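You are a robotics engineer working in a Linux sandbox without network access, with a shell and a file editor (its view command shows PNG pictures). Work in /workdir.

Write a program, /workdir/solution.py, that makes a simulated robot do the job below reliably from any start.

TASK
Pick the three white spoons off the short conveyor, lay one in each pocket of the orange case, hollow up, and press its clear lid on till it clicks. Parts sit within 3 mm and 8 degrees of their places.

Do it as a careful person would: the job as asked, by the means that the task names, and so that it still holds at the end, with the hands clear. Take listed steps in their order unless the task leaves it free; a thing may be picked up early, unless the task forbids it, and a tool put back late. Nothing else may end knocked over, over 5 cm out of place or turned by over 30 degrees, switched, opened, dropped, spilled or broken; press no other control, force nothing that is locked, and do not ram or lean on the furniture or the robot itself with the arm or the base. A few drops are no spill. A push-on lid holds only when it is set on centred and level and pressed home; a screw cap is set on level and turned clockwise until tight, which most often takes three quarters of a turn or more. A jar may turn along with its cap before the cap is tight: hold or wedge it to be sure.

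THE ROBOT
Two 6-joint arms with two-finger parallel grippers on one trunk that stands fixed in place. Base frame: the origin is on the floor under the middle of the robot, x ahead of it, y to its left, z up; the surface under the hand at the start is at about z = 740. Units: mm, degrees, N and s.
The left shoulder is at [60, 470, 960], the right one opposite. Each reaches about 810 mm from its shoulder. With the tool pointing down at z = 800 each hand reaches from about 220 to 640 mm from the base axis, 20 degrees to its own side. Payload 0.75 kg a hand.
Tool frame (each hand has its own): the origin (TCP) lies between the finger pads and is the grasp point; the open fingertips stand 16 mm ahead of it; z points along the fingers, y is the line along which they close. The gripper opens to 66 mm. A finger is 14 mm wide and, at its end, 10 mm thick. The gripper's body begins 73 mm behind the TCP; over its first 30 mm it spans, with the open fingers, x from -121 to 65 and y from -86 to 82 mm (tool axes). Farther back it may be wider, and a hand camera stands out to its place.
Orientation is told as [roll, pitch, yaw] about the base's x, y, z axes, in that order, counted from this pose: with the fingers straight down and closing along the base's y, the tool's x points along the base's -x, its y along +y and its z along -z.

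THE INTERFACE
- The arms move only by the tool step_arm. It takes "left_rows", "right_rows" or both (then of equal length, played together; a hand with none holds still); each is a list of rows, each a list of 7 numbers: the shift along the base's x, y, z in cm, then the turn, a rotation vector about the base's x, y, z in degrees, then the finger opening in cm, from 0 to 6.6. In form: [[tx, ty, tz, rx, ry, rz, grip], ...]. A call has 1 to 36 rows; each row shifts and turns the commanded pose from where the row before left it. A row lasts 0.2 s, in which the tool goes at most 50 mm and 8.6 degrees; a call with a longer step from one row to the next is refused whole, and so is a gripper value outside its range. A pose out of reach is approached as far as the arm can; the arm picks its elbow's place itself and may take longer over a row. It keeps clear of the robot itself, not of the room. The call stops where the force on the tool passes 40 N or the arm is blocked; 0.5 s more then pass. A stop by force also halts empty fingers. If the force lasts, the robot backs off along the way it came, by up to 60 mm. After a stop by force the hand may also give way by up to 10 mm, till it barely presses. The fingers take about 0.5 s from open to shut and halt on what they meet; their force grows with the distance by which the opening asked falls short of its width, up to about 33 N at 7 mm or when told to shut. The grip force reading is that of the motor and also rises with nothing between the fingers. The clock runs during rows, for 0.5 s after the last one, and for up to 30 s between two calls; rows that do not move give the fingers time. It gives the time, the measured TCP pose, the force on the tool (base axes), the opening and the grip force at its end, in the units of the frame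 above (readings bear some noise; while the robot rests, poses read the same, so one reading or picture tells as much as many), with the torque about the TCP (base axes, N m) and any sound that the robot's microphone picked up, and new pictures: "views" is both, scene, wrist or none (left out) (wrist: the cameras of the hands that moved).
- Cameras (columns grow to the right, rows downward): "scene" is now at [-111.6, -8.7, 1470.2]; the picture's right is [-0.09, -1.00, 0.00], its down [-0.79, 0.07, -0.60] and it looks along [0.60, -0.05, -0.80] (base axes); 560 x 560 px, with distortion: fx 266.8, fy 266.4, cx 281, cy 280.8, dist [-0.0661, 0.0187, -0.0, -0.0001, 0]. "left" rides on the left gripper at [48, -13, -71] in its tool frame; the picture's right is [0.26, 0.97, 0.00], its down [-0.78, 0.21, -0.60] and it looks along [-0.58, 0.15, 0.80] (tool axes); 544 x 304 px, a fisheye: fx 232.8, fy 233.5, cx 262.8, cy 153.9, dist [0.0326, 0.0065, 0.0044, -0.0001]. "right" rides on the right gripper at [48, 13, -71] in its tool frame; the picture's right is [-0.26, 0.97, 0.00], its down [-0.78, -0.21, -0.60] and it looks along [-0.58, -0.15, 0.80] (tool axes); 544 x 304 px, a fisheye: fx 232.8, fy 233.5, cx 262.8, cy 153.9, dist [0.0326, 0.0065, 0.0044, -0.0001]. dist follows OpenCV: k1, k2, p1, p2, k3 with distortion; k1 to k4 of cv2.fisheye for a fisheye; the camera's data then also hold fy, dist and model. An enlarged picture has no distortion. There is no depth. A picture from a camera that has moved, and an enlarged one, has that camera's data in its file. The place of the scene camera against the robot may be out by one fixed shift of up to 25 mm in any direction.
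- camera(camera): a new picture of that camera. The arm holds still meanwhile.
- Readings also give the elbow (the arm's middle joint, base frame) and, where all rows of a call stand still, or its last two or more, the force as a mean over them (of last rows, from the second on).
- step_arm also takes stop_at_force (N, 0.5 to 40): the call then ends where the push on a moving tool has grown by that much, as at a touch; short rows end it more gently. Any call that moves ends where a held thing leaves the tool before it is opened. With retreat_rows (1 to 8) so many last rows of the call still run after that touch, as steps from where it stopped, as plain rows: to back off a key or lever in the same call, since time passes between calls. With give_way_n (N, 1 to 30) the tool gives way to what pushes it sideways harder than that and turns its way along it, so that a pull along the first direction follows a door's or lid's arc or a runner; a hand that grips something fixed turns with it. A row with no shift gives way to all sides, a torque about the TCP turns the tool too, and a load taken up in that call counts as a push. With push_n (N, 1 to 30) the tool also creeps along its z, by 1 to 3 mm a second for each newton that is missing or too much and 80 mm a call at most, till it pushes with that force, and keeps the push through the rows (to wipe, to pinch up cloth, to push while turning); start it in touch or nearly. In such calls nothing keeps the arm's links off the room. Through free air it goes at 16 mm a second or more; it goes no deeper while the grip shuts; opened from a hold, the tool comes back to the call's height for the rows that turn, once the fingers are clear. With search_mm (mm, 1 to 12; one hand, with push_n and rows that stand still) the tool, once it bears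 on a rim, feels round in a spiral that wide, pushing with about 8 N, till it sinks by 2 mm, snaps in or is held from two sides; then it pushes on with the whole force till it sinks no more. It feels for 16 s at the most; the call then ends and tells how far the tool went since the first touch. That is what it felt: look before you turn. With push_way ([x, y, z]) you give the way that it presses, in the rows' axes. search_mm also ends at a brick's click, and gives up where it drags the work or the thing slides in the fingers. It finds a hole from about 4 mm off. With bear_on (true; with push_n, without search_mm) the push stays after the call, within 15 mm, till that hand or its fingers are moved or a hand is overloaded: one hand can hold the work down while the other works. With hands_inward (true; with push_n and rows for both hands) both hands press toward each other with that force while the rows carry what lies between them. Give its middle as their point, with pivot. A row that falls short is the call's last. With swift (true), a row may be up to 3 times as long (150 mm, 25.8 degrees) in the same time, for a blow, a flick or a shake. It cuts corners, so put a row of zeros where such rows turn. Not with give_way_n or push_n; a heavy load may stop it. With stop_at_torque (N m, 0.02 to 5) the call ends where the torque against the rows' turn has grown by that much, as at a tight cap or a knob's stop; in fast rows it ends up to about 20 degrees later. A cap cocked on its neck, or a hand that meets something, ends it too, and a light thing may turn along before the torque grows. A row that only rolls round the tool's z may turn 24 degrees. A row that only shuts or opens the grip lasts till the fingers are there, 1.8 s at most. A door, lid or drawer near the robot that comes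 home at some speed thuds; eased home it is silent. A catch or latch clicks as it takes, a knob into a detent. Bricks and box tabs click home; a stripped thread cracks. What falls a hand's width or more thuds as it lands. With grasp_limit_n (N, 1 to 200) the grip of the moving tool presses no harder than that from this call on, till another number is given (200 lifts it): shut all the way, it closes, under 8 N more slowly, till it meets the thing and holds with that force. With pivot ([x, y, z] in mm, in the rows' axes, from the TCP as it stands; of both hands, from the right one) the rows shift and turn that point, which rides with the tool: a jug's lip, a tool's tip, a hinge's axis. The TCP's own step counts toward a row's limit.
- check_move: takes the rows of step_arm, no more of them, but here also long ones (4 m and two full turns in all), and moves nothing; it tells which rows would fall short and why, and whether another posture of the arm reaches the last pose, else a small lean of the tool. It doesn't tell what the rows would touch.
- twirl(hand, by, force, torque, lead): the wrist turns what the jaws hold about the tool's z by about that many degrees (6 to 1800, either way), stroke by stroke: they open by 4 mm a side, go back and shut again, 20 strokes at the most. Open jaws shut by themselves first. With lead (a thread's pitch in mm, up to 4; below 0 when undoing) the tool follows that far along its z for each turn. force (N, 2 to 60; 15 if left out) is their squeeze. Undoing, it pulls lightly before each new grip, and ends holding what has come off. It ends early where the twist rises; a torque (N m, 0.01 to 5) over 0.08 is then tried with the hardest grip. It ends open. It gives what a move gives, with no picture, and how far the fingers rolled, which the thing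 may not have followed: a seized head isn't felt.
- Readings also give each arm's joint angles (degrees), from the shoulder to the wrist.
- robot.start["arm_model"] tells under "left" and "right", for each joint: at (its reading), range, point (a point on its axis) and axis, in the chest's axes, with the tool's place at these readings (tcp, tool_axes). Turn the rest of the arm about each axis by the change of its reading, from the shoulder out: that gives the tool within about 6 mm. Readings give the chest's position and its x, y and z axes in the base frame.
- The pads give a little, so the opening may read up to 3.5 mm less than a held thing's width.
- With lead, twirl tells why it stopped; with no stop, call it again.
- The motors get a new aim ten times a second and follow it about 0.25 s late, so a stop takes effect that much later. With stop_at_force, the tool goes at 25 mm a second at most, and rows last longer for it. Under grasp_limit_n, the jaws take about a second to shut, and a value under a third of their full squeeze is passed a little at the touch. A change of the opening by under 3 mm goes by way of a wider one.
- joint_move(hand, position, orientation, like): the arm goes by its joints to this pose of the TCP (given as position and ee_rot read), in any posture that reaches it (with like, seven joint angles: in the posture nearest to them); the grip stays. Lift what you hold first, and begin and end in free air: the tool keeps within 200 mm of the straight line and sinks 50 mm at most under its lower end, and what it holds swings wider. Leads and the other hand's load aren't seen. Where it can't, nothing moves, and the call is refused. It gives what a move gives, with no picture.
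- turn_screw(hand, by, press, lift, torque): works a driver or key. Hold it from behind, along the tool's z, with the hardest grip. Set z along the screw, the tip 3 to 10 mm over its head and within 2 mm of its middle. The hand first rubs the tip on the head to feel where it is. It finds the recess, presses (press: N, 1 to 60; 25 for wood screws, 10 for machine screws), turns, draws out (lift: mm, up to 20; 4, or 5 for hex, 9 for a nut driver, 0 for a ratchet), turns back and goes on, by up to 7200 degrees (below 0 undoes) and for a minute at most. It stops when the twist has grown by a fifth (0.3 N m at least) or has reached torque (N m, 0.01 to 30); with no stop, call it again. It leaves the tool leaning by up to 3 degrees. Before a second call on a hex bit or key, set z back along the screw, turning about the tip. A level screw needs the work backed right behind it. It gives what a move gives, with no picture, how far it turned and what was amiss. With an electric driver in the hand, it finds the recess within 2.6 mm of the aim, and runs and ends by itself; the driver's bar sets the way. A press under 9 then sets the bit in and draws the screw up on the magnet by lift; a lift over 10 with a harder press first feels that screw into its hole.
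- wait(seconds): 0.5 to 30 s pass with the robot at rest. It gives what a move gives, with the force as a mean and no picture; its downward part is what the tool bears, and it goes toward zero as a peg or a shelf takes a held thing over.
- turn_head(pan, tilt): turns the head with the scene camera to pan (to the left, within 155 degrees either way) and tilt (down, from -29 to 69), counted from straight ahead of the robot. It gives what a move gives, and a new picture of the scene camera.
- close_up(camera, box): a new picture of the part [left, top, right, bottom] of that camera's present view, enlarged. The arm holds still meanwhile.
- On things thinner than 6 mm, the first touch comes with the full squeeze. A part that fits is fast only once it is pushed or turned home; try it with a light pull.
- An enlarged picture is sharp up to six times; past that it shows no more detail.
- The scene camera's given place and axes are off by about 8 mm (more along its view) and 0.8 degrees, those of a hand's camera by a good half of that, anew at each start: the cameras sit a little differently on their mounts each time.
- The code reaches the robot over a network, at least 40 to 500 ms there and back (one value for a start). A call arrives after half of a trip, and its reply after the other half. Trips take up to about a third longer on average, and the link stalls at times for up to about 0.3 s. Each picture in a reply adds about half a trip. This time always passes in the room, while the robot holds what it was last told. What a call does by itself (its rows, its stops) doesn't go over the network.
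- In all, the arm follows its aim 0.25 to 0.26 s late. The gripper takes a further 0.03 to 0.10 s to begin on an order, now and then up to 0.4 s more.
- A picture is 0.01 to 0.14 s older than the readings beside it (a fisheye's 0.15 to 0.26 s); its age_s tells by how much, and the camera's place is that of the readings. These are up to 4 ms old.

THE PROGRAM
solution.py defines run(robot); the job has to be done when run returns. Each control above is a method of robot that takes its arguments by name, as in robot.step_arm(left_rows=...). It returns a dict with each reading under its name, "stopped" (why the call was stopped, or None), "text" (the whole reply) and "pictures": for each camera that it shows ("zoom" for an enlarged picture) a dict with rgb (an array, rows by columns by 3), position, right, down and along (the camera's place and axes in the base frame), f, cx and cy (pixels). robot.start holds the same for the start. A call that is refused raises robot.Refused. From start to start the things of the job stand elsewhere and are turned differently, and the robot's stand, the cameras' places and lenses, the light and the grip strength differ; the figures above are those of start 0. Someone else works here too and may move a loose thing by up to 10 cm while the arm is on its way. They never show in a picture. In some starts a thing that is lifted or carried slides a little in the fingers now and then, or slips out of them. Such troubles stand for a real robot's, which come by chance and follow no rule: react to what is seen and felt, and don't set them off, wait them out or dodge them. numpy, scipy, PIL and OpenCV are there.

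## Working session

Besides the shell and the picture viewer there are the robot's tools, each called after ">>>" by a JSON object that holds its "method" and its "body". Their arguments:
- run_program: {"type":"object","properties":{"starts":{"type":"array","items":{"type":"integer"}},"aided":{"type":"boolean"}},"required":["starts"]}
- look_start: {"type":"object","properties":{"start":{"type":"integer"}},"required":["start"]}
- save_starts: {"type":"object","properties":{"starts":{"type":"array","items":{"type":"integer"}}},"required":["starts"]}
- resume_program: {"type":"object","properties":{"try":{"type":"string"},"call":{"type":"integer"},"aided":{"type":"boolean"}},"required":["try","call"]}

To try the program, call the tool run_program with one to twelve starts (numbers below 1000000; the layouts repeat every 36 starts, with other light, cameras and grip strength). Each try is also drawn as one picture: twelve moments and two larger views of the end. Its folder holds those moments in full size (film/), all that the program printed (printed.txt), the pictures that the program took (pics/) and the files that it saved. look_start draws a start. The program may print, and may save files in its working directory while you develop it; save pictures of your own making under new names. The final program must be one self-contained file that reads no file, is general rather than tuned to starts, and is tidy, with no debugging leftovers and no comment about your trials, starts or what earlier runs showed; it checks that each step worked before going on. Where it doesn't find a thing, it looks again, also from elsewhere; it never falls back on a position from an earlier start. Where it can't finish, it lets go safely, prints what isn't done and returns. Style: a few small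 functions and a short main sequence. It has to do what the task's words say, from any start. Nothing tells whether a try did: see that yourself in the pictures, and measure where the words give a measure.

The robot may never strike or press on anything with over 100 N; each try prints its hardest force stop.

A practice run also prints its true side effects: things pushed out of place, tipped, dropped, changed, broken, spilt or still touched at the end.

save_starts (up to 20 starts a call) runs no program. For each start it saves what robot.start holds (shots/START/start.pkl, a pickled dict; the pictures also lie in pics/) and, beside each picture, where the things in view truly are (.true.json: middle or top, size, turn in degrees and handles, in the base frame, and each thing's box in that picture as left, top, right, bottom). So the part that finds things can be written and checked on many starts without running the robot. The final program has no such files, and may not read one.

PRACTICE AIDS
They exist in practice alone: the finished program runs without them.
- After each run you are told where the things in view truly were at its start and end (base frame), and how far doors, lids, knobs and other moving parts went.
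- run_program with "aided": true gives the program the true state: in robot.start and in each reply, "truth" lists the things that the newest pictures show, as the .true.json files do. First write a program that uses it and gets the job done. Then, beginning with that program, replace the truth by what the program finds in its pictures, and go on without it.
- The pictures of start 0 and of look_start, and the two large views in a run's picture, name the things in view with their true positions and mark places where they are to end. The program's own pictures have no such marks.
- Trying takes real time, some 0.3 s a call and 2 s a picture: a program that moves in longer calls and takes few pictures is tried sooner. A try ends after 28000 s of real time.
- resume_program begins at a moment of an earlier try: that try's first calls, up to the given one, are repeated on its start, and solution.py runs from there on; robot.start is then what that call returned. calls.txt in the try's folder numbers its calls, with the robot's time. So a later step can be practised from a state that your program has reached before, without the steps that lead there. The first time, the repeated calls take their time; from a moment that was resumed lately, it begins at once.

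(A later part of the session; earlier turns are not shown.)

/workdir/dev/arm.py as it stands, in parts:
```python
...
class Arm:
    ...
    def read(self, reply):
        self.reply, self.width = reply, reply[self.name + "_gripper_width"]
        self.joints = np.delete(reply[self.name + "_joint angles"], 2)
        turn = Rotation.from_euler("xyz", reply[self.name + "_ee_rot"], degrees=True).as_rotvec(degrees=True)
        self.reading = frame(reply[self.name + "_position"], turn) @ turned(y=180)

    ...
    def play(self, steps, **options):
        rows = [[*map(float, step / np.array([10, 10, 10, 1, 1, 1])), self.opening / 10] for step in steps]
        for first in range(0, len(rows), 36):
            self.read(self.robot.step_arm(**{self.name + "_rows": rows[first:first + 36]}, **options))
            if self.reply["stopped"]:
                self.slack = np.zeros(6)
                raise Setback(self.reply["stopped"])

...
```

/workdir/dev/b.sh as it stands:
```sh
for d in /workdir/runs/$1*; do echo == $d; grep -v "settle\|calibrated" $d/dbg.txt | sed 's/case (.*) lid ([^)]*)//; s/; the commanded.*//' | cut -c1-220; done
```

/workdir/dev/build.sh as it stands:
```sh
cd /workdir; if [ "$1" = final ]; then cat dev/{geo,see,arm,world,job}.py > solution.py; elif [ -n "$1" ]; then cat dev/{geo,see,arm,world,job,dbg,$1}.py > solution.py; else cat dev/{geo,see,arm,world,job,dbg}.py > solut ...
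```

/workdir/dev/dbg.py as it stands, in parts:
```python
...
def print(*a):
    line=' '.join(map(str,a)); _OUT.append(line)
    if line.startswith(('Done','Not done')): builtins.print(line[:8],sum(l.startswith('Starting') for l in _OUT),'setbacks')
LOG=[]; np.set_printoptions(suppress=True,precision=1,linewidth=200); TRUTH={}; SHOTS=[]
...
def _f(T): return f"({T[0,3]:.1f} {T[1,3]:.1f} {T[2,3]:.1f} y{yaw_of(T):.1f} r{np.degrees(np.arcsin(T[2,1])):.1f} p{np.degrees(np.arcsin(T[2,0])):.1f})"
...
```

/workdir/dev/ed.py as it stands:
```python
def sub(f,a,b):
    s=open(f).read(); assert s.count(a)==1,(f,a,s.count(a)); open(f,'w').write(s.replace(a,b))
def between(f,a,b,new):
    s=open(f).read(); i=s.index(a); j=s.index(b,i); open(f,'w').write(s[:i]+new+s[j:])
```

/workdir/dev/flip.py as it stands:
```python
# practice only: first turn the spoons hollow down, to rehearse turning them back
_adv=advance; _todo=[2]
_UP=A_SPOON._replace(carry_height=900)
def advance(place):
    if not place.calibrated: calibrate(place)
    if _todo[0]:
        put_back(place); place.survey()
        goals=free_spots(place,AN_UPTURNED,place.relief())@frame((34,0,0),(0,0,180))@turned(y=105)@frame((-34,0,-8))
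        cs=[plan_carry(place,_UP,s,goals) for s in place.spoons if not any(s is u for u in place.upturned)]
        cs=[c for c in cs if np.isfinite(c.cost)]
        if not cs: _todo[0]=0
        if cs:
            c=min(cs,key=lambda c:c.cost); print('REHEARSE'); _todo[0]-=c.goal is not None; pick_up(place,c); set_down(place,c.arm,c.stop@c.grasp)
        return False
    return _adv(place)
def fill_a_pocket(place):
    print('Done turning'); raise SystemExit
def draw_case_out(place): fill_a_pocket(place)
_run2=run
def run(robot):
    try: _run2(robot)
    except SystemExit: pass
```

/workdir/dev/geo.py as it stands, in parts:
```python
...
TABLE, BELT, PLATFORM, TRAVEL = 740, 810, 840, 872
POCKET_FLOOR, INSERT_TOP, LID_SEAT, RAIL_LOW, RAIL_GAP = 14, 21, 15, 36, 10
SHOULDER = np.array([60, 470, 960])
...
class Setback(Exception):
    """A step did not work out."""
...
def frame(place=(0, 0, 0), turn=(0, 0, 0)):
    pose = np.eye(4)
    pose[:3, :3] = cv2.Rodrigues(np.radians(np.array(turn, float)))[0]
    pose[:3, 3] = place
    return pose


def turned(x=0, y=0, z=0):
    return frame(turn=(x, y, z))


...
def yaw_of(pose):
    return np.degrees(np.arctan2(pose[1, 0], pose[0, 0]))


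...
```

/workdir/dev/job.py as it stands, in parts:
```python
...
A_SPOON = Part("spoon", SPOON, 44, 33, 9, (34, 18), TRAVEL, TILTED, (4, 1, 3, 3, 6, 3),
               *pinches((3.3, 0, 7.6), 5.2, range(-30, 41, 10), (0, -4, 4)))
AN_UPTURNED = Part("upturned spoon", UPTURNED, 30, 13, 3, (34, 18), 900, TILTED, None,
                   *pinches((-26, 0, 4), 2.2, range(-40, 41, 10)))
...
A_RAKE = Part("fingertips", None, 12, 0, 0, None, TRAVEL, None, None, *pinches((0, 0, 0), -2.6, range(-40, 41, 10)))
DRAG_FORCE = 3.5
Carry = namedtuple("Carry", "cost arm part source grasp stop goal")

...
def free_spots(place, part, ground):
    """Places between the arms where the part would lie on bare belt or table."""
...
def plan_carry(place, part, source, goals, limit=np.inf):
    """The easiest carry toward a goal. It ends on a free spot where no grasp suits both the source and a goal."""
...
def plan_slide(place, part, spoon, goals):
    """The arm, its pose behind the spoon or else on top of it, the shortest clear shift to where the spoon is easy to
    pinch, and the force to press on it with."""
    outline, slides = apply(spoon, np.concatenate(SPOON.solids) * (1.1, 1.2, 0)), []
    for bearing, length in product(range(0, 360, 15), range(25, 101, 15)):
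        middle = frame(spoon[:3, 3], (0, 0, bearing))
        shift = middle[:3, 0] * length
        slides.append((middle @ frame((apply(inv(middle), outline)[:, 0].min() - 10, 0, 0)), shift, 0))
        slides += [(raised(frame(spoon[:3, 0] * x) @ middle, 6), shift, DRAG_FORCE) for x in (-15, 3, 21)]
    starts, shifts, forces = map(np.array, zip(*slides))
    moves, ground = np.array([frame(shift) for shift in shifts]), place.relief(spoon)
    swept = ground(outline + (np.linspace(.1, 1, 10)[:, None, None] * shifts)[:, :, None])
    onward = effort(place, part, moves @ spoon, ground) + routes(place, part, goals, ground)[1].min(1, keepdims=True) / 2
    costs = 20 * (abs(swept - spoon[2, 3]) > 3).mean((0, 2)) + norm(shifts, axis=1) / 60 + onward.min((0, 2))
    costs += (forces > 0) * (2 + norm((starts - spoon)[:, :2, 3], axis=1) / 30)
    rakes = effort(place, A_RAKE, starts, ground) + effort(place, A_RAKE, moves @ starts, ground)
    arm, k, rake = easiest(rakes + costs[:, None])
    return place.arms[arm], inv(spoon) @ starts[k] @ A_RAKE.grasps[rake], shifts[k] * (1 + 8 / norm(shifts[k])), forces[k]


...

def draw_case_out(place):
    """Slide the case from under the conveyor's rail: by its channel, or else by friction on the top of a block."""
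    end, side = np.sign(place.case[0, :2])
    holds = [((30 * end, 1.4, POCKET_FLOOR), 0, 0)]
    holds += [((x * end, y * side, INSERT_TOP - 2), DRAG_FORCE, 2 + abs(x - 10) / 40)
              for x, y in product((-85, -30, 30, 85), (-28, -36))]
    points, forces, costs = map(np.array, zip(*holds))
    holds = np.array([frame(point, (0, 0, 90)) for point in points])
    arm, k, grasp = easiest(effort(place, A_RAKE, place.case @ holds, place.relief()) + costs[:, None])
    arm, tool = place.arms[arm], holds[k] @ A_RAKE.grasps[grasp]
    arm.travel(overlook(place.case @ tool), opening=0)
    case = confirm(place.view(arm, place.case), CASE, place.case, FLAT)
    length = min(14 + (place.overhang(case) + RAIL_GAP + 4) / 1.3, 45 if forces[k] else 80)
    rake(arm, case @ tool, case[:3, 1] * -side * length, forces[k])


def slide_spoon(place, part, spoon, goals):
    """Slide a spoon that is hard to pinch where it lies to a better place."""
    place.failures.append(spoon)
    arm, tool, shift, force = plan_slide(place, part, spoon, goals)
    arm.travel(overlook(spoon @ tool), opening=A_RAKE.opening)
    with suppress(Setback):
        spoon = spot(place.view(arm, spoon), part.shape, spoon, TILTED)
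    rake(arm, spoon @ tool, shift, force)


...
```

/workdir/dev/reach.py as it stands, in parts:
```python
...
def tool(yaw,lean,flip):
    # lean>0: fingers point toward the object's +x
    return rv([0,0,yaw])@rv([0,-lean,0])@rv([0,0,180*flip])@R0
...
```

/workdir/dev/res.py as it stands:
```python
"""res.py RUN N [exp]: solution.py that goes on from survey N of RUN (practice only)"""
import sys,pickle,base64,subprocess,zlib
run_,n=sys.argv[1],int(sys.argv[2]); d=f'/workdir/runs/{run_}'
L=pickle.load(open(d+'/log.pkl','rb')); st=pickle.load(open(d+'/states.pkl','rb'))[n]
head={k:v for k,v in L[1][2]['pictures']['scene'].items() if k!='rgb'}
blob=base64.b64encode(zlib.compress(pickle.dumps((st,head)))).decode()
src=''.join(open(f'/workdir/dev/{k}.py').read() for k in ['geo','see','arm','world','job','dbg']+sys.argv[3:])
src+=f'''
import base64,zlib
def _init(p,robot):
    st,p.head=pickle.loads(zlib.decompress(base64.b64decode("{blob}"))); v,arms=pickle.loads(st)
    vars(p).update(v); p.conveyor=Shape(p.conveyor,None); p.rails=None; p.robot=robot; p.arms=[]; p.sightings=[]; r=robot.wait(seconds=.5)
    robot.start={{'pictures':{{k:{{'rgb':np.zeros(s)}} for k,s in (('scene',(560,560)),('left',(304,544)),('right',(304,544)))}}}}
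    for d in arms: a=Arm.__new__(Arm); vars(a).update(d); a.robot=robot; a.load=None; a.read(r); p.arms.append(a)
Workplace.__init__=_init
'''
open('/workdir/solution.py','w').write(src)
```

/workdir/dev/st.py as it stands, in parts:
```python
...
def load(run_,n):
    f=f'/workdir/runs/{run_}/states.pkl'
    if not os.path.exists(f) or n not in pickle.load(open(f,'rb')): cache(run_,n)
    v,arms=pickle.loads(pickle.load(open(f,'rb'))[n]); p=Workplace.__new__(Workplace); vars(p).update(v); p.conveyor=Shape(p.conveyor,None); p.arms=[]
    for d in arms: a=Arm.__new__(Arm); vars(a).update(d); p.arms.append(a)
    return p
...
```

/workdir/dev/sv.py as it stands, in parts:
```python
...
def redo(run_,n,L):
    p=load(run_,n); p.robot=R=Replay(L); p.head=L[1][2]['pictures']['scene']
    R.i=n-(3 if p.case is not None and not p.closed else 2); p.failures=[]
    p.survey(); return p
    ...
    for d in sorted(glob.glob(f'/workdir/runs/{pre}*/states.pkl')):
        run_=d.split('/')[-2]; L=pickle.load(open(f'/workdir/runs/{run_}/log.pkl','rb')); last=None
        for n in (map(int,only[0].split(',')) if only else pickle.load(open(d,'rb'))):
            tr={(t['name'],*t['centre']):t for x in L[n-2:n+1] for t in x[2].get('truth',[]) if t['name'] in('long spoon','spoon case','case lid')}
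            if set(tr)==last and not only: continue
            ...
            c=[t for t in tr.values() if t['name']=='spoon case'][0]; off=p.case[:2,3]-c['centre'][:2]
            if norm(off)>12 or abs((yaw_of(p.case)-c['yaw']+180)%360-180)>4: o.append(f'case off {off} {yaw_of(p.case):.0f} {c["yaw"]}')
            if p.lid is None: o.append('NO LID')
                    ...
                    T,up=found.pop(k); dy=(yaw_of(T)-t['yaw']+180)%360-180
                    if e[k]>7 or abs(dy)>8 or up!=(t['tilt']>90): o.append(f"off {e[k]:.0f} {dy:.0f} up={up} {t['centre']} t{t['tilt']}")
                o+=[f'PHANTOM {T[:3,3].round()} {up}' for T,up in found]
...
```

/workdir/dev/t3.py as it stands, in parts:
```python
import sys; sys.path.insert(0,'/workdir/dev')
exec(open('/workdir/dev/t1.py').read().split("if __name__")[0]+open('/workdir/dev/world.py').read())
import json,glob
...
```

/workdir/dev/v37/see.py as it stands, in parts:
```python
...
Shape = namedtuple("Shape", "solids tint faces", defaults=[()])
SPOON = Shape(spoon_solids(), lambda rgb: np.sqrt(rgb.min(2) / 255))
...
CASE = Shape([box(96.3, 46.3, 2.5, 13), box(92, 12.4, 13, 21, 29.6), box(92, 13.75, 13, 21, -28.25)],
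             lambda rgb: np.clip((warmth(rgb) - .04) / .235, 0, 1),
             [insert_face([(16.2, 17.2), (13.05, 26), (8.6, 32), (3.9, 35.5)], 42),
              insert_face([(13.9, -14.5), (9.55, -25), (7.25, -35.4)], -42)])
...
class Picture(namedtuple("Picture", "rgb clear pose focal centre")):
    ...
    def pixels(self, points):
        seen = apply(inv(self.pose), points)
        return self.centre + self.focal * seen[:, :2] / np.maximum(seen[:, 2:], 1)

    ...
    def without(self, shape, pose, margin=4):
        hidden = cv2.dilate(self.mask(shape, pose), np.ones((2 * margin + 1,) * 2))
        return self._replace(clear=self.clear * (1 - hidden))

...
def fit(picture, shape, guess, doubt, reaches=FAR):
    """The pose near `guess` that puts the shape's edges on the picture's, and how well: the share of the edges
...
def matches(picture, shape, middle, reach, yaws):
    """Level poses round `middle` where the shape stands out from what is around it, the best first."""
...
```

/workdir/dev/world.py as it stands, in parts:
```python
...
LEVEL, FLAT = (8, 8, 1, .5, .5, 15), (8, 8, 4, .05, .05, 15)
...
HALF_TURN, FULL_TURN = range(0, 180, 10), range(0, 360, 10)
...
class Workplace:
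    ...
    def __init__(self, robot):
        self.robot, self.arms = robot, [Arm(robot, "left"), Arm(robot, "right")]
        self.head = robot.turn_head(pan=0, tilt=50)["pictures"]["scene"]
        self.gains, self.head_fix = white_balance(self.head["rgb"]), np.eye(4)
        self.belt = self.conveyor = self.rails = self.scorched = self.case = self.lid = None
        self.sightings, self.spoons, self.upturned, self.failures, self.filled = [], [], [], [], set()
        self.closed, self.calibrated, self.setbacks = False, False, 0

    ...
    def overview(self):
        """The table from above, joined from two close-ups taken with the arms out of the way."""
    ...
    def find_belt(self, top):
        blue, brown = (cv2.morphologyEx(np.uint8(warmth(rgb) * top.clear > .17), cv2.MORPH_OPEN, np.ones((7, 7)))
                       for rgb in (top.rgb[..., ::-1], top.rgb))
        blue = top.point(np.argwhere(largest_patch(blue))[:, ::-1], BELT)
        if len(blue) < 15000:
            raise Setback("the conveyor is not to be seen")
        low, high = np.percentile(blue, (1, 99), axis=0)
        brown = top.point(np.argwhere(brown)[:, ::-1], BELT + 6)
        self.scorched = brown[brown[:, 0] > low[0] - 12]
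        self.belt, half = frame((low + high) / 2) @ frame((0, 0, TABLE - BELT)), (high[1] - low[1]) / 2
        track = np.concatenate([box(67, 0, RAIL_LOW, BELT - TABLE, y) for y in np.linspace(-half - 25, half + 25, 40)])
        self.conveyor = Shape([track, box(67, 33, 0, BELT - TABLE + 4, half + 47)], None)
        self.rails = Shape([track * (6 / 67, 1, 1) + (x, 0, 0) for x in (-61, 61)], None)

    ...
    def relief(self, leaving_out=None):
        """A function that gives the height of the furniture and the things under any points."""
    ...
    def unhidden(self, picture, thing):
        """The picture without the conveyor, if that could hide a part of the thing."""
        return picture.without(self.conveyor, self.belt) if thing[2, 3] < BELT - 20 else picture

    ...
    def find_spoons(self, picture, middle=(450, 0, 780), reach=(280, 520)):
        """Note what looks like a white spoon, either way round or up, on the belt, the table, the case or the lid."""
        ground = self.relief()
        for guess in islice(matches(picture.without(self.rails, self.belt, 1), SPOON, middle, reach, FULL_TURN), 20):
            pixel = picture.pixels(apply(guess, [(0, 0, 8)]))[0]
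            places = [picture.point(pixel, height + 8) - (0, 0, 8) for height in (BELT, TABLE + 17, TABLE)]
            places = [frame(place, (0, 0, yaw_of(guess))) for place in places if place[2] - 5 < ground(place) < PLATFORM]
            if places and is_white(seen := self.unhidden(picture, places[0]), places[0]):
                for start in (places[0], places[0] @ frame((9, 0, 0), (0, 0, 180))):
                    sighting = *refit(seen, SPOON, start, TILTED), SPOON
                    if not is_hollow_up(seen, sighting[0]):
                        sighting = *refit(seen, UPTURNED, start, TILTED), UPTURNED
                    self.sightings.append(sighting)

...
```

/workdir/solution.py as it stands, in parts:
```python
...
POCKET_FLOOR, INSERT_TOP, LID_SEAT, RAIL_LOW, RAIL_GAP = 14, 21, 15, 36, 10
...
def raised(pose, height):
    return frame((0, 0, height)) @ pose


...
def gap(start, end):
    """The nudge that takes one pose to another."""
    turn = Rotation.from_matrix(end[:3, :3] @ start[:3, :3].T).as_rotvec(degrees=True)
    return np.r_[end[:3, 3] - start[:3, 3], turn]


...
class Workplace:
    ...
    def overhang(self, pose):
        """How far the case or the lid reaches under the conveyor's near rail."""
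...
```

```bash
cd /workdir/dev; export OMP_NUM_THREADS=1; python3 - <<'E'
from ed import *
sub('world.py',"self.rails = Shape([track * (6 / 67, 1, 1) + (x, 0, 0) for x in (-61, 61)], None)","self.rail = Shape([track * (6 / 67, 1, 1) - (61, 0, 0)], None)")
sub('world.py',"self.conveyor = self.rails =","self.conveyor = self.rail =")
sub('world.py',"without(self.rails,","without(self.rail,")
sub('dbg.py',"'rails'","'rail'")
sub('res.py',"p.rails=None","p.rail=None")
sub('sv.py',"e[k]>7 or","e[k]>14 or")
sub('sv.py',"or abs((yaw_of(p.case)-c['yaw']+180)%360-180)>4","or abs((yaw_of(p.case)-c['yaw']+180)%360-180)%(176 if p.closed else 999)>4")
sub('sv.py',"; last=None\n","; last=None\n        if L[1][0]!='turn_head': continue\n")
E
grep "survey 187" ../runs/037_start57/dbg.txt | cut -c1-200; cat > q8.py <<'E'
exec(open('/workdir/dev/sv.py').read().split("if __name__=='__main__':\n  N=0")[0])
out=[]
for run_,n in (('041_start88',149),('041_start88',205),('037_start57',187)):
    L=pickle.load(open(f'/workdir/runs/{run_}/log.pkl','rb')); p=redo(run_,n,L)
    for pose,sc,sh in p.sightings:
        if sc>.15: print(pose[:3,3].round(1),round(yaw_of(pose)),round(sc,2),sh is SPOON)
    p.robot.i=n-(3 if '88' in run_ else 2); top=p.overview()
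    if '57' in run_:
        beside=top.without(p.conveyor,p.belt,0)
        for g in islice(matches(beside,CASE,(380,0,TABLE),(170,470),HALF_TURN),2): print(g[:3,3],yaw_of(g),[ (f[0][:3,3].round(1),round(yaw_of(f[0])),round(f[1],2)) for f in (fit(beside,CASE,g@turned(z=k),LEVEL) for k in(0,180))])
        c=(400,80,760); s=beside; h=240
    else: s=p.unhidden(top.without(CASE,p.case),p.case); c=(433,28,748); h=120; print([(g[:3,3].round(),round(yaw_of(g))) for g in matches(top.without(CASE,p.case).without(p.rail,p.belt,1),SPOON,(420,28,780),40,FULL_TURN)])
    im=(s.rgb*(.5+.5*s.clear[...,None])).clip(0,255).astype(np.uint8)[...,::-1].copy()
    out.append(cv2.resize(cv2.getRectSubPix(im,(h,h),tuple(map(float,top.pixels([c])[0]))),(560,560),interpolation=cv2.INTER_CUBIC))
cv2.imwrite('/workdir/pics/m.png',np.hstack(out))
E
python3 q8.py
```

```text
survey 187 496.8 case False lid False [] {0, 1, 2} tilts []
[417.9  98.3 740.1] -83 0.27 True
[532.3 254.3 810.2] -113 0.15 False
[525.5 244.5 810. ] 74 0.23 True
[267.  360.4 740.1] 80 0.21 False
[ 301.2 -198.4  757.1] -101 0.2 False
[283.1 377.8 740.1] -163 0.19 False
[348.8 -86.9 757.2] 50 0.23 False
[349.6 139.9 756.7] -2 0.71 True
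[357.6 139.7 756.7] 180 0.45 True
[346.9  22.  756.8] -3 0.71 True
[354.   21.7 756.9] 175 0.51 True
[431.3  25.9 740. ] 162 0.39 False
[422.9  28.7 740.1] -18 0.43 False
[415.8  34.6 740.2] -41 0.27 False
[358.6  20.5 757. ] -36 0.28 True
[371.7 149.7 756.9] -135 0.19 True
[365.5 142.2 756.9] 46 0.27 True
[339.9 146.2 757. ] 135 0.21 False
[(array([388.,  39., 780.]), -70), (array([389.,  17., 780.]), 80), (array([408.,  30., 780.]), -170)]
[431.6  26.4 740.2] 162 0.73 False
[422.8  29.4 740.2] -19 0.33 False
[430.3  26.6 740.8] 162 0.71 False
[433.4 257.2 809.9] -79 0.16 True
[534.4 250.3 810.3] -102 0.19 False
[525.7 244.4 810. ] 74 0.17 True
[269.4 361.4 740.2] 74 0.23 False
[ 301.1 -198.3  757.1] -101 0.19 False
[348.8 -86.9 757.2] 50 0.23 False
[256.1  49.8 756.8] -36 0.87 True
[267.2  45.  757.1] 143 0.27 False
[323.5 144.3 756.9] -36 0.65 True
[329.4 139.9 756.9] 145 0.54 True
[422.2  29.1 740.4] -17 0.41 False
[431.1  26.3 740.4] 162 0.82 False
[331.9 138.  756.5] 156 0.34 True
[332.3 138.4 756.9] -10 0.34 True
[268.9  44.2 756.7] 150 0.27 False
[267.3  44.5 756.9] -11 0.27 False
[222.1  43.2 757.3] 135 0.22 False
[249.1  60.3 757. ] 109 0.15 False
[(array([398.,  28., 780.]), 170), (array([381.,  42., 780.]), -60)]
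[395.21  76.03 740.  ] 90.0 [(array([394.3,  75.4, 740. ]), 89, np.float64(0.2)), (array([393.9,  77.2, 739.9]), -92, np.float64(0.26))]
[399.01 440.95 740.  ] 0.0 [(array([396.9, 438.4, 740. ]), 0, np.float64(0.2)), (array([396.9, 438.4, 740. ]), 180, np.float64(0.2))]
```

View /workdir/pics/m.png

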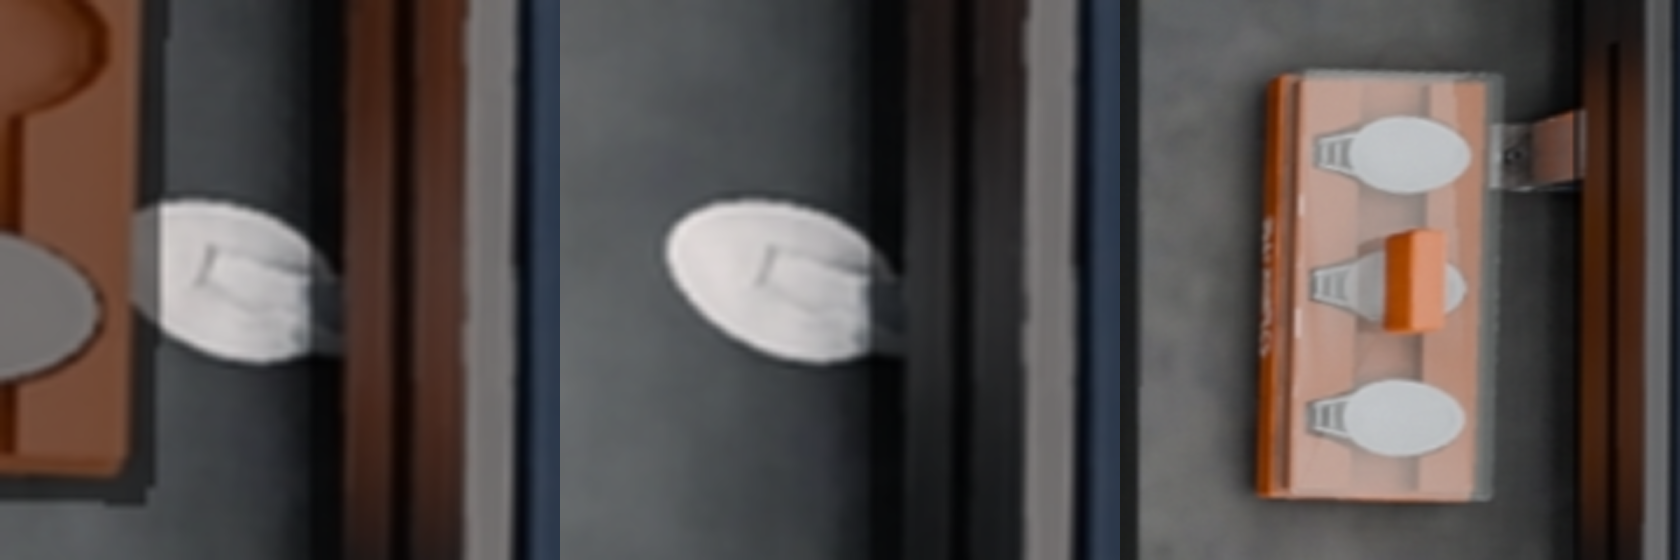

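```bash
cd /workdir/dev; export OMP_NUM_THREADS=1; python3 - <<'E'
from ed import *
sub('geo.py',"14, 21, 15, 36, 10","14, 21, 15, 40, 10")
sub('job.py',"costs = 20 * (abs(swept - spoon[2, 3]) > 3).mean((0, 2)) + norm(shifts, axis=1) / 60 + onward.min((0, 2))","costs = 20 * (abs(swept - spoon[2, 3]) > 3).mean((0, 2)) + np.minimum(norm(shifts, axis=1) / 60 + onward.min((0, 2)), 10)")
E
cat > q9.py <<'E'
exec(open('/workdir/dev/sv.py').read().split("if __name__=='__main__':\n  N=0")[0])
import time
_e=easiest
def easiest(c): globals()['COST']=c.min(); return _e(c)
run_='041_start88'; L=pickle.load(open(f'/workdir/runs/{run_}/log.pkl','rb'))
for n in(124,149,205):
    p=redo(run_,n,L); print(n,[(T[:3,3].round(),round(yaw_of(T))) for T in p.spoons],p.belt[0,3]-67)
    for x,y,yaw in ((431,26,162),(420,26,162),(420,26,90),(431,26,0),(415,60,90),(440,-40,180)):
        T=frame((x,y,740),(0,0,yaw)); p.spoons=[T]; t=time.time()
        goals=free_spots(p,AN_UPTURNED,p.relief())@frame((34,0,0),(0,0,180))@turned(y=100)@frame((-34,0,0))
        c=plan_carry(p,AN_UPTURNED,T,goals,9).cost
        try: a,G,sh,f=plan_slide(p,AN_UPTURNED,T,goals); print('  ',(x,y,yaw),round(c,1),a.name,round(COST,1),(T@G)[:3,3].round(),(T@G)[:3,2].round(1),sh.round(),f,round(time.time()-t,1))
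        except Setback as e: print('  ',(x,y,yaw),round(c,1),e)
    if n==124: continue
E
sed -i 's/for n in(124,149,205)/for n in(149,205)/' q9.py; python3 q9.py
```

```text
149 [] 422.8630614539038
   (431, 26, 162) inf left 31.0 [409.  32. 766.] [ 0.2 -0.  -1. ] [-63.   0.   0.] 3.5 1.6
   (420, 26, 162) inf left 32.7 [394.  32. 765.] [ 0.6 -0.  -0.8] [-48.   0.   0.] 3.5 1.4
   (420, 26, 90) inf no hand reaches the thing that has to be slid
   (431, 26, 0) 0.7 no hand reaches the thing that has to be slid
   (415, 60, 90) inf no hand reaches the thing that has to be slid
   (440, -40, 180) inf no hand reaches the thing that has to be slid
205 [(array([431.,  26., 740.]), 162)] 422.8630614539038
   (431, 26, 162) inf left 8.3 [409.  32. 766.] [ 0.2 -0.  -1. ] [-93.   0.   0.] 3.5 1.6
   (420, 26, 162) inf left 6.9 [398.  32. 766.] [ 0.2  0.  -1. ] [-104.  -28.    0.] 3.5 2.1
   (420, 26, 90) inf no hand reaches the thing that has to be slid
   (431, 26, 0) 0.2 left 26.8 [381.  40. 760.] [ 0.3 -0.1 -0.9] [32. -9.  0.] 0.0 2.2
   (415, 60, 90) inf left 22.5 [380.  80. 760.] [ 0.3 -0.2 -0.9] [ 29. -17.   0.] 0.0 2.0
   (440, -40, 180) inf no hand reaches the thing that has to be slid
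```

```bash
cd /workdir/dev; export OMP_NUM_THREADS=1; python3 - <<'E'
from ed import *
sub('job.py',"        slides += [(raised(frame(spoon[:3, 0] * x) @ middle, 6), shift, DRAG_FORCE) for x in (-15, 3, 21)]\n",
"        slides += [(frame(spoon[:3, :3] @ top) @ middle, shift, DRAG_FORCE) for top in SPOON_TOP]\n")
sub('job.py',"DRAG_FORCE = 3.5\n","DRAG_FORCE, SPOON_TOP = 3.5, [(3, 0, 6), (-15, 0, 6), (21, 0, 6), (3, 10, 6), (3, -10, 6)]\n")
sub('job.py',"costs += (forces > 0) * (2 + norm((starts - spoon)[:, :2, 3], axis=1) / 30)","costs += (forces > 0) * (2 + abs(inv(spoon) @ starts)[:, :2, 3] @ (.03, .2))")
sub('job.py',"def draw_case_out(place):\n    \"\"\"Slide the case from under the conveyor's rail: by","def draw_case_out(place, room):\n    \"\"\"Slide the case away from the conveyor's rail: by")
sub('job.py',"(place.overhang(case) + RAIL_GAP + 4)","(place.overhang(case) + room + 4)")
sub('job.py',"        draw_case_out(place)\n","        draw_case_out(place, RAIL_GAP)\n")
sub('job.py','''to a better place."""
    place.failures.append(spoon)
''','''to a better place; if it lies behind the case, make room first."""
    x, y, z = gap(place.case, spoon)[:3]
    if x > 0 and abs(y) < 115 and z < 8 and place.overhang(place.case) > -50:
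        return draw_case_out(place, 70)
    place.failures.append(spoon)
''')
sub('flip.py',"def draw_case_out(place): fill","def draw_case_out(place,room): fill")
E
sed -i 's/for n in(149,205)/for n in(205,)/' q9.py; python3 q9.py; python3 res.py 041_start88 124;  python3 -c "import runpy;runpy.run_path('/workdir/solution.py')"
```

```text
205 [(array([431.,  26., 740.]), 162)] 422.8630614539038
   (431, 26, 162) inf left 8.2 [409.  32. 766.] [ 0.2 -0.  -1. ] [-93.   0.   0.] 3.5 2.1
   (420, 26, 162) inf left 6.9 [398.  32. 766.] [ 0.2  0.  -1. ] [-104.  -28.    0.] 3.5 2.1
   (420, 26, 90) inf left 6.6 [408.  29. 766.] [ 0.2 -0.  -1. ] [-93.   0.   0.] 3.5 2.1
   (431, 26, 0) 0.2 left 26.8 [381.  40. 760.] [ 0.3 -0.1 -0.9] [32. -9.  0.] 0.0 2.1
   (415, 60, 90) inf left 6.8 [401.  61. 766.] [ 0.3  0.2 -0.9] [-94. -54.   0.] 3.5 1.5
   (440, -40, 180) inf no hand reaches the thing that has to be slid
```

>>> {"method": "resume_program", "body": {"try": "041_start88", "call": 124, "aided": true}}

```text
start 88: the program ran to its end; ended at 631 s after 83 calls; force stops 0; side effects: none; picture: runs/042_start88/film.png
truly, at the start (base frame, mm): spoon case middle [352.0, 81.0, 750.0], turned -91.0 degrees; long spoon middle [503.0, 139.0, 814.0], turned -26.0 degrees; long spoon middle [512.0, -65.0, 814.0], turned -53.0 degrees; long spoon middle [522.0, -170.0, 814.0], turned 38.0 degrees; case lid middle [357.0, -156.0, 757.0], turned -112.0 degrees; long scorched spoon middle [500.0, -250.0, 814.0], turned -160.0 degrees; long scorched spoon middle [505.0, 45.0, 814.0], turned 38.0 degrees
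truly, at the end (base frame, mm): spoon case middle [347.0, 85.0, 750.0], turned -91.0 degrees; long spoon middle [348.0, 146.0, 758.0], turned 1.0 degrees; long spoon middle [346.0, 86.0, 758.0], turned -1.0 degrees; long spoon middle [348.0, 25.0, 758.0], turned -1.0 degrees; case lid middle [347.0, 85.0, 771.0], turned -91.0 degrees; long scorched spoon middle [500.0, -250.0, 814.0], turned -160.0 degrees; door lever middle [672.0, 611.0, 1021.0], turned to -0.0 degrees (shut 0.0, open 40.0)
truly, parts that move: door lever turns from 0 (shut) to 40 (open) degrees: -0 at the start, -0 to -0 on the way, -0 at the end
Done: th 1 setbacks
```

```bash
cd /workdir; grep -v "settle\|held" runs/042_start88/dbg.txt | cut -c1-220 | sed 's/ lid ([^)]*)//' | head -60
```

```text
survey 5 402.7 case (353.2 80.0 740.0 y-91.3 r0.0 p0.1) [(352, 80, 757, 0)] {0, 2} true [354.0, 81.0, 758.0] y0.0 t0 tilts []
plan 5 spoon left cost -0.0 from (352.3 80.0 756.7 y-0.3 r0.0 p0.0) lean 10 roll 0 to (353.2 80.0 754.0 y-1.3 r-0.1 p0.0) 0
    8 long spoon (354.2 80.8 755.8 y0.1 r0.0 p0.0) d [ 1.8  0.8 -0.8  0.4] 0.76 true [354.0, 81.0, 758.0] y0.0 t0
    10 long spoon (354.8 80.6 754.9 y-0.1 r1.0 p0.5) d [ 0.7 -0.2 -0.9 -0.2] 0.80 true [354.0, 81.0, 758.0] y0.0 t0
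    gripped 12 32.5 8.0
    15 spoon case (352.7 80.5 739.2 y-91.0 r0.0 p0.1) d [-0.5  0.5 -0.9  0.3] 0.77 true [352.0, 81.0, 750.0] y-91.0 t0
    17 spoon case (352.4 80.1 739.0 y-90.9 r0.0 p0.1) d [-0.3 -0.4 -0.2  0.1] 0.69 true [352.0, 81.0, 750.0] y-91.0 t0
    26 spoon case (352.2 79.8 738.9 y-91.0 r0.0 p0.1) d [-0.2 -0.3 -0.  -0.2] 0.70 true [352.0, 81.0, 750.0] y-91.0 t0
    26 long spoon (352.8 82.0 753.9 y0.4 r-0.4 p0.2) d [0.5 2.2 1.  1.4] 0.69 true [353.0, 83.0, 758.0] y1.0 t0
Starting the step again: the spoon has not gone down into its pocket
survey 32 476.6 case (353.2 80.1 740.0 y-91.3 r0.0 p0.1) [(351, 82, 757, 0)] {0, 2} true [353.0, 83.0, 758.0] y1.0 t0 tilts []
plan 32 spoon left cost 0.4 from (350.8 82.0 756.8 y0.1 r0.0 p0.0) lean -0 roll 0 to (353.2 80.1 754.0 y-1.3 r-0.1 p0.0) 0
    34 long spoon (352.4 82.0 756.2 y0.6 r0.0 p0.0) d [ 1.6 -0.  -0.6  0.4] 0.89 true [353.0, 83.0, 758.0] y1.0 t0
    36 long spoon (353.1 81.9 755.2 y0.8 r-1.2 p-2.1) d [ 0.7 -0.1 -1.   0.2] 0.92 true [353.0, 83.0, 758.0] y1.0 t0
    gripped 38 32.8 8.3
    41 spoon case (351.5 81.9 738.1 y-91.2 r0.0 p0.1) d [-1.7  1.8 -1.9  0.1] 0.67 true [352.0, 82.0, 750.0] y-91.0 t0
    43 spoon case (352.6 81.1 739.3 y-91.1 r0.0 p0.1) d [ 1.1 -0.8  1.2  0.1] 0.66 true [352.0, 82.0, 750.0] y-91.0 t0
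    49 spoon case (352.5 81.0 739.1 y-91.1 r0.0 p0.1) d [-0.1 -0.1 -0.2 -0. ] 0.69 true [352.0, 82.0, 750.0] y-91.0 t0
    49 long spoon (351.5 81.7 753.9 y-1.6 r0.1 p0.1) d [-1.   0.7  0.8 -0.5] 0.71 true [351.0, 83.0, 758.0] y-1.0 t0
survey 54 543.1 case (352.7 80.9 740.1 y-91.4 r0.1 p0.1) [] {0, 1, 2} tilts []
plan 54 lid right cost 1.2 from (355.9 -154.9 740.0 y68.2 r-0.0 p-0.0) lean 20 roll 0 to (352.6 81.0 755.1 y88.6 r-0.1 p-0.1) 1
    56 case d [-2.4 -2.4 -0.2 -0.5] 0.85 true [357.0, -156.0, 757.0] y-112.0 t0
    58 case d [ 0.2  0.3 -0.5 -0. ] 0.90 true [357.0, -156.0, 757.0] y-112.0 t0
    gripped 62 15.2 33.4
    67 spoon case (352.6 82.5 737.3 y-91.5 r0.1 p0.1) d [-0.1  1.6 -2.8 -0.1] 0.62 true [352.0, 82.0, 750.0] y-91.0 t0
    69 spoon case (352.4 81.6 738.1 y-91.5 r0.1 p0.1) d [-0.2 -0.9  0.8  0. ] 0.56 true [352.0, 82.0, 750.0] y-91.0 t0
    hooked 75 [1. 1.] [-1.   5.7  1.4  0.7 -0.  -0.3] [5.4, 5.0, 8.1] true [351.0, 87.0, 750.0] y-91.0 t0 lid [-1.  1. 22.] 0.0 t0
  # 76 616.0  snap
    pressed 77 True [[5.4, 5.0, 8.1], [1.4, -1.7, 17.0]] [1.3, -1.1, 1.4] true [350.0, 87.0, 750.0] y-91.0 t0 lid [ 0.  0. 21.] 0.0 t0
survey 83 629.5 case (347.5 84.9 739.9 y-91.4 r-0.3 p0.0) [] {0, 1, 2} tilts []
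Done: the three white spoons are in the case and its lid has clicked on.
```

```bash
cd /workdir/dev; cat > drop.py <<'E'
# practice only: open the fingers somewhere on the way to rehearse the recovery
_bring=bring; _rng=[None]; _left=[3]
def bring(place,arm,tool):
    if _rng[0] is None: _rng[0]=np.random.default_rng(int(abs(LOG[0][2]['left_position'][0])*100+abs(LOG[0][2]['right_ft_force'][0])*10)+1)
    r=_rng[0]
    if not(_left[0] and arm.load is A_SPOON and arm.pose[2,3]>BELT and tool[2,3]<BELT+15): return _bring(place,arm,tool)
    _left[0]-=1; play=arm.play; n=[0]; x0=place.belt[0,3]-67+r.uniform(-45,25)
    def p(steps,**o):
        n[0]+=1
        if n[0]==1: return play(steps,**o)
        del arm.play
        xs=arm.pose[0,3]+np.cumsum([s[0] for s in steps]); k=int(np.argmax(xs<x0)) if xs.min()<x0 else len(xs)-2
        rows=[[*map(float,s/np.array([10,10,10,1,1,1])),0 if i<k else 4.4] for i,s in enumerate(steps[:k+2])]
        if len(rows)>36: arm.play(steps[:len(rows)-36]); rows=rows[-36:]
        arm.read(arm.robot.step_arm(**{arm.name+'_rows':rows})); arm.opening=44; arm.load=None
        print('    REHEARSED drop',len(LOG)-1,_f(arm.pose),'rail',round(place.belt[0,3]-67)); raise Setback('rehearsal')
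    arm.play=p; _bring(place,arm,tool)
def close_case(place):
    print('Done spoons'); raise SystemExit
_adv=advance; _n=[0]
def advance(place):
    _n[0]+=1
    if _n[0]>22: print('Not done: cut'); raise SystemExit
    return _adv(place)
_run2=run
def run(robot):
    try: _run2(robot)
    except SystemExit: pass
E
bash build.sh drop
```

```text
1178 solution.py
```

>>> {"method": "run_program", "body": {"starts": [92,93,94,95,96,97], "aided": true}}

```text
start 92: the program ran to its end; ended at 1987 s after 420 calls; force stops 0; side effects: trial spoon1 is still touched; picture: runs/043_start92/film.png
truly, at the start (base frame, mm): spoon case middle [323.0, 188.0, 750.0], turned 90.0 degrees; long spoon middle [501.0, 220.0, 814.0], turned 97.0 degrees; long spoon middle [495.0, -16.0, 814.0], turned 160.0 degrees; long spoon middle [482.0, -100.0, 814.0], turned -65.0 degrees; case lid middle [350.0, -210.0, 757.0], turned 108.0 degrees; long scorched spoon middle [500.0, -200.0, 814.0], turned -160.0 degrees; long scorched spoon middle [505.0, 95.0, 814.0], turned 38.0 degrees
truly, at the end (base frame, mm): spoon case middle [297.0, 188.0, 750.0], turned 91.0 degrees; long spoon middle [297.0, 189.0, 758.0], turned -180.0 degrees; long spoon middle [109.0, 24.0, 144.0], turned 91.0 degrees; long spoon middle [297.0, 247.0, 758.0], turned -180.0 degrees; case lid middle [304.0, -223.0, 757.0], turned 107.0 degrees; long scorched spoon middle [505.0, 95.0, 814.0], turned 38.0 degrees; door lever middle [672.0, 661.0, 1021.0], turned to -0.0 degrees (shut 0.0, open 40.0); long scorched spoon middle [500.0, -200.0, 814.0], turned -160.0 degrees
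truly, parts that move: door lever turns from 0 (shut) to 40 (open) degrees: -0 at the start, -0 to -0 on the way, -0 at the end
Not done 14 setbacks

start 93: the program ran to its end; ended at 1120 s after 345 calls; force stops 2, the hardest at 40 N; side effects: none; picture: runs/043_start93/film.png
truly, at the start (base frame, mm): spoon case middle [411.0, 73.0, 750.0], turned -92.0 degrees; long spoon middle [542.0, 193.0, 814.0], turned 46.0 degrees; long spoon middle [547.0, -66.0, 814.0], turned 95.0 degrees; long spoon middle [542.0, -167.0, 814.0], turned 49.0 degrees; case lid middle [394.0, -161.0, 757.0], turned -82.0 degrees; long scorched spoon middle [555.0, 45.0, 814.0], turned 38.0 degrees; long scorched spoon middle [550.0, -250.0, 814.0], turned -160.0 degrees
truly, at the end (base frame, mm): spoon case middle [355.0, 106.0, 750.0], turned -95.0 degrees; long spoon middle [357.0, 116.0, 758.0], turned -96.0 degrees; long spoon middle [445.0, 73.0, 744.0], turned -25.0 degrees; long spoon middle [420.0, -46.0, 744.0], turned -174.0 degrees; case lid middle [394.0, -163.0, 757.0], turned -83.0 degrees; long scorched spoon middle [557.0, 41.0, 814.0], turned 34.0 degrees; long scorched spoon middle [550.0, -250.0, 814.0], turned -160.0 degrees
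truly, parts that move: door lever turns from 0 (shut) to 40 (open) degrees: -0 at the start, -0 to -0 on the way, -0 at the end
Not done 16 setbacks

start 94: the program ran to its end; ended at 1211 s after 373 calls; force stops 0; side effects: none; picture: runs/043_start94/film.png
truly, at the start (base frame, mm): spoon case middle [315.0, 69.0, 750.0], turned -94.0 degrees; long spoon middle [436.0, 198.0, 814.0], turned -32.0 degrees; long spoon middle [447.0, -9.0, 814.0], turned -15.0 degrees; long spoon middle [452.0, -86.0, 814.0], turned -80.0 degrees; case lid middle [282.0, -164.0, 757.0], turned -100.0 degrees; long scorched spoon middle [455.0, 95.0, 814.0], turned 38.0 degrees; long scorched spoon middle [450.0, -200.0, 814.0], turned -160.0 degrees
truly, at the end (base frame, mm): spoon case middle [237.0, 69.0, 750.0], turned -99.0 degrees; long spoon middle [239.0, 69.0, 758.0], turned -8.0 degrees; long spoon middle [246.0, 128.0, 758.0], turned -8.0 degrees; long spoon middle [227.0, 9.0, 758.0], turned -8.0 degrees; case lid middle [282.0, -164.0, 757.0], turned -100.0 degrees; long scorched spoon middle [455.0, 95.0, 814.0], turned 38.0 degrees; long scorched spoon middle [450.0, -200.0, 814.0], turned -160.0 degrees; door lever middle [622.0, 661.0, 1021.0], turned to -0.0 degrees (shut 0.0, open 40.0)
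truly, parts that move: door lever turns from 0 (shut) to 40 (open) degrees: -0 at the start, -0 to -0 on the way, -0 at the end
Not done 11 setbacks

start 95: the program ran to its end; ended at 1355 s after 374 calls; force stops 0; side effects: none; picture: runs/043_start95/film.png
truly, at the start (base frame, mm): spoon case middle [349.0, 217.0, 750.0], turned -90.0 degrees; long spoon middle [497.0, 314.0, 814.0], turned -8.0 degrees; long spoon middle [545.0, 82.0, 814.0], turned 34.0 degrees; long spoon middle [501.0, -10.0, 814.0], turned 25.0 degrees; case lid middle [338.0, -45.0, 757.0], turned -113.0 degrees; long scorched spoon middle [500.0, -100.0, 814.0], turned -160.0 degrees; long scorched spoon middle [505.0, 195.0, 814.0], turned 38.0 degrees
truly, at the end (base frame, mm): spoon case middle [350.0, 205.0, 750.0], turned -88.0 degrees; long spoon middle [401.0, 364.0, 744.0], turned 23.0 degrees; long spoon middle [351.0, 205.0, 758.0], turned 2.0 degrees; long spoon middle [349.0, 266.0, 758.0], turned 2.0 degrees; case lid middle [338.0, -45.0, 757.0], turned -113.0 degrees; long scorched spoon middle [505.0, 195.0, 814.0], turned 38.0 degrees
truly, parts that move: door lever turns from 0 (shut) to 40 (open) degrees: -0 at the start, -0 to -0 on the way, -0 at the end
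Not done 16 setbacks

start 96: the program ran to its end; ended at 1500 s after 368 calls; force stops 0; side effects: none; picture: runs/043_start96/film.png
truly, at the start (base frame, mm): spoon case middle [396.0, 161.0, 750.0], turned -81.0 degrees; long spoon middle [556.0, 227.0, 814.0], turned 158.0 degrees; long spoon middle [527.0, 11.0, 814.0], turned 169.0 degrees; long spoon middle [543.0, -115.0, 814.0], turned 93.0 degrees; case lid middle [405.0, -101.0, 757.0], turned -106.0 degrees; long scorched spoon middle [555.0, 95.0, 814.0], turned 38.0 degrees
truly, at the end (base frame, mm): spoon case middle [396.0, 161.0, 750.0], turned -81.0 degrees; long spoon middle [386.0, 220.0, 758.0], turned 9.0 degrees; long spoon middle [396.0, 160.0, 758.0], turned 9.0 degrees; long spoon middle [420.0, -43.0, 758.0], turned 102.0 degrees; case lid middle [406.0, -93.0, 757.0], turned -107.0 degrees; long scorched spoon middle [550.0, -200.0, 814.0], turned -160.0 degrees; long scorched spoon middle [555.0, 95.0, 814.0], turned 38.0 degrees; door lever middle [722.0, 661.0, 1021.0], turned to -0.0 degrees (shut 0.0, open 40.0)
truly, parts that move: door lever turns from 0 (shut) to 40 (open) degrees: -0 at the start, -0 to -0 on the way, -0 at the end
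Not done 17 setbacks

start 97: the program ran to its end; ended at 1114 s after 302 calls; force stops 0; side effects: none; picture: runs/043_start97/film.png
truly, at the start (base frame, mm): spoon case middle [344.0, 144.0, 750.0], turned 87.0 degrees; long spoon middle [473.0, 246.0, 814.0], turned -164.0 degrees; long spoon middle [489.0, -29.0, 814.0], turned -111.0 degrees; long spoon middle [502.0, -126.0, 814.0], turned -155.0 degrees; case lid middle [329.0, -132.0, 757.0], turned -80.0 degrees; long scorched spoon middle [505.0, 95.0, 814.0], turned 38.0 degrees; long scorched spoon middle [500.0, -200.0, 814.0], turned -160.0 degrees
truly, at the end (base frame, mm): spoon case middle [316.0, 116.0, 750.0], turned 108.0 degrees; long spoon middle [300.0, 188.0, 759.0], turned 112.0 degrees; long spoon middle [489.0, -29.0, 814.0], turned -111.0 degrees; long spoon middle [502.0, -126.0, 814.0], turned -155.0 degrees; case lid middle [329.0, -132.0, 757.0], turned -80.0 degrees; door lever middle [672.0, 661.0, 1021.0], turned to -0.0 degrees (shut 0.0, open 40.0); long scorched spoon middle [500.0, -200.0, 814.0], turned -160.0 degrees
truly, parts that move: door lever turns from 0 (shut) to 40 (open) degrees: -0 at the start, -0 to -0 on the way, -0 at the end
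Not done 18 setbacks
```

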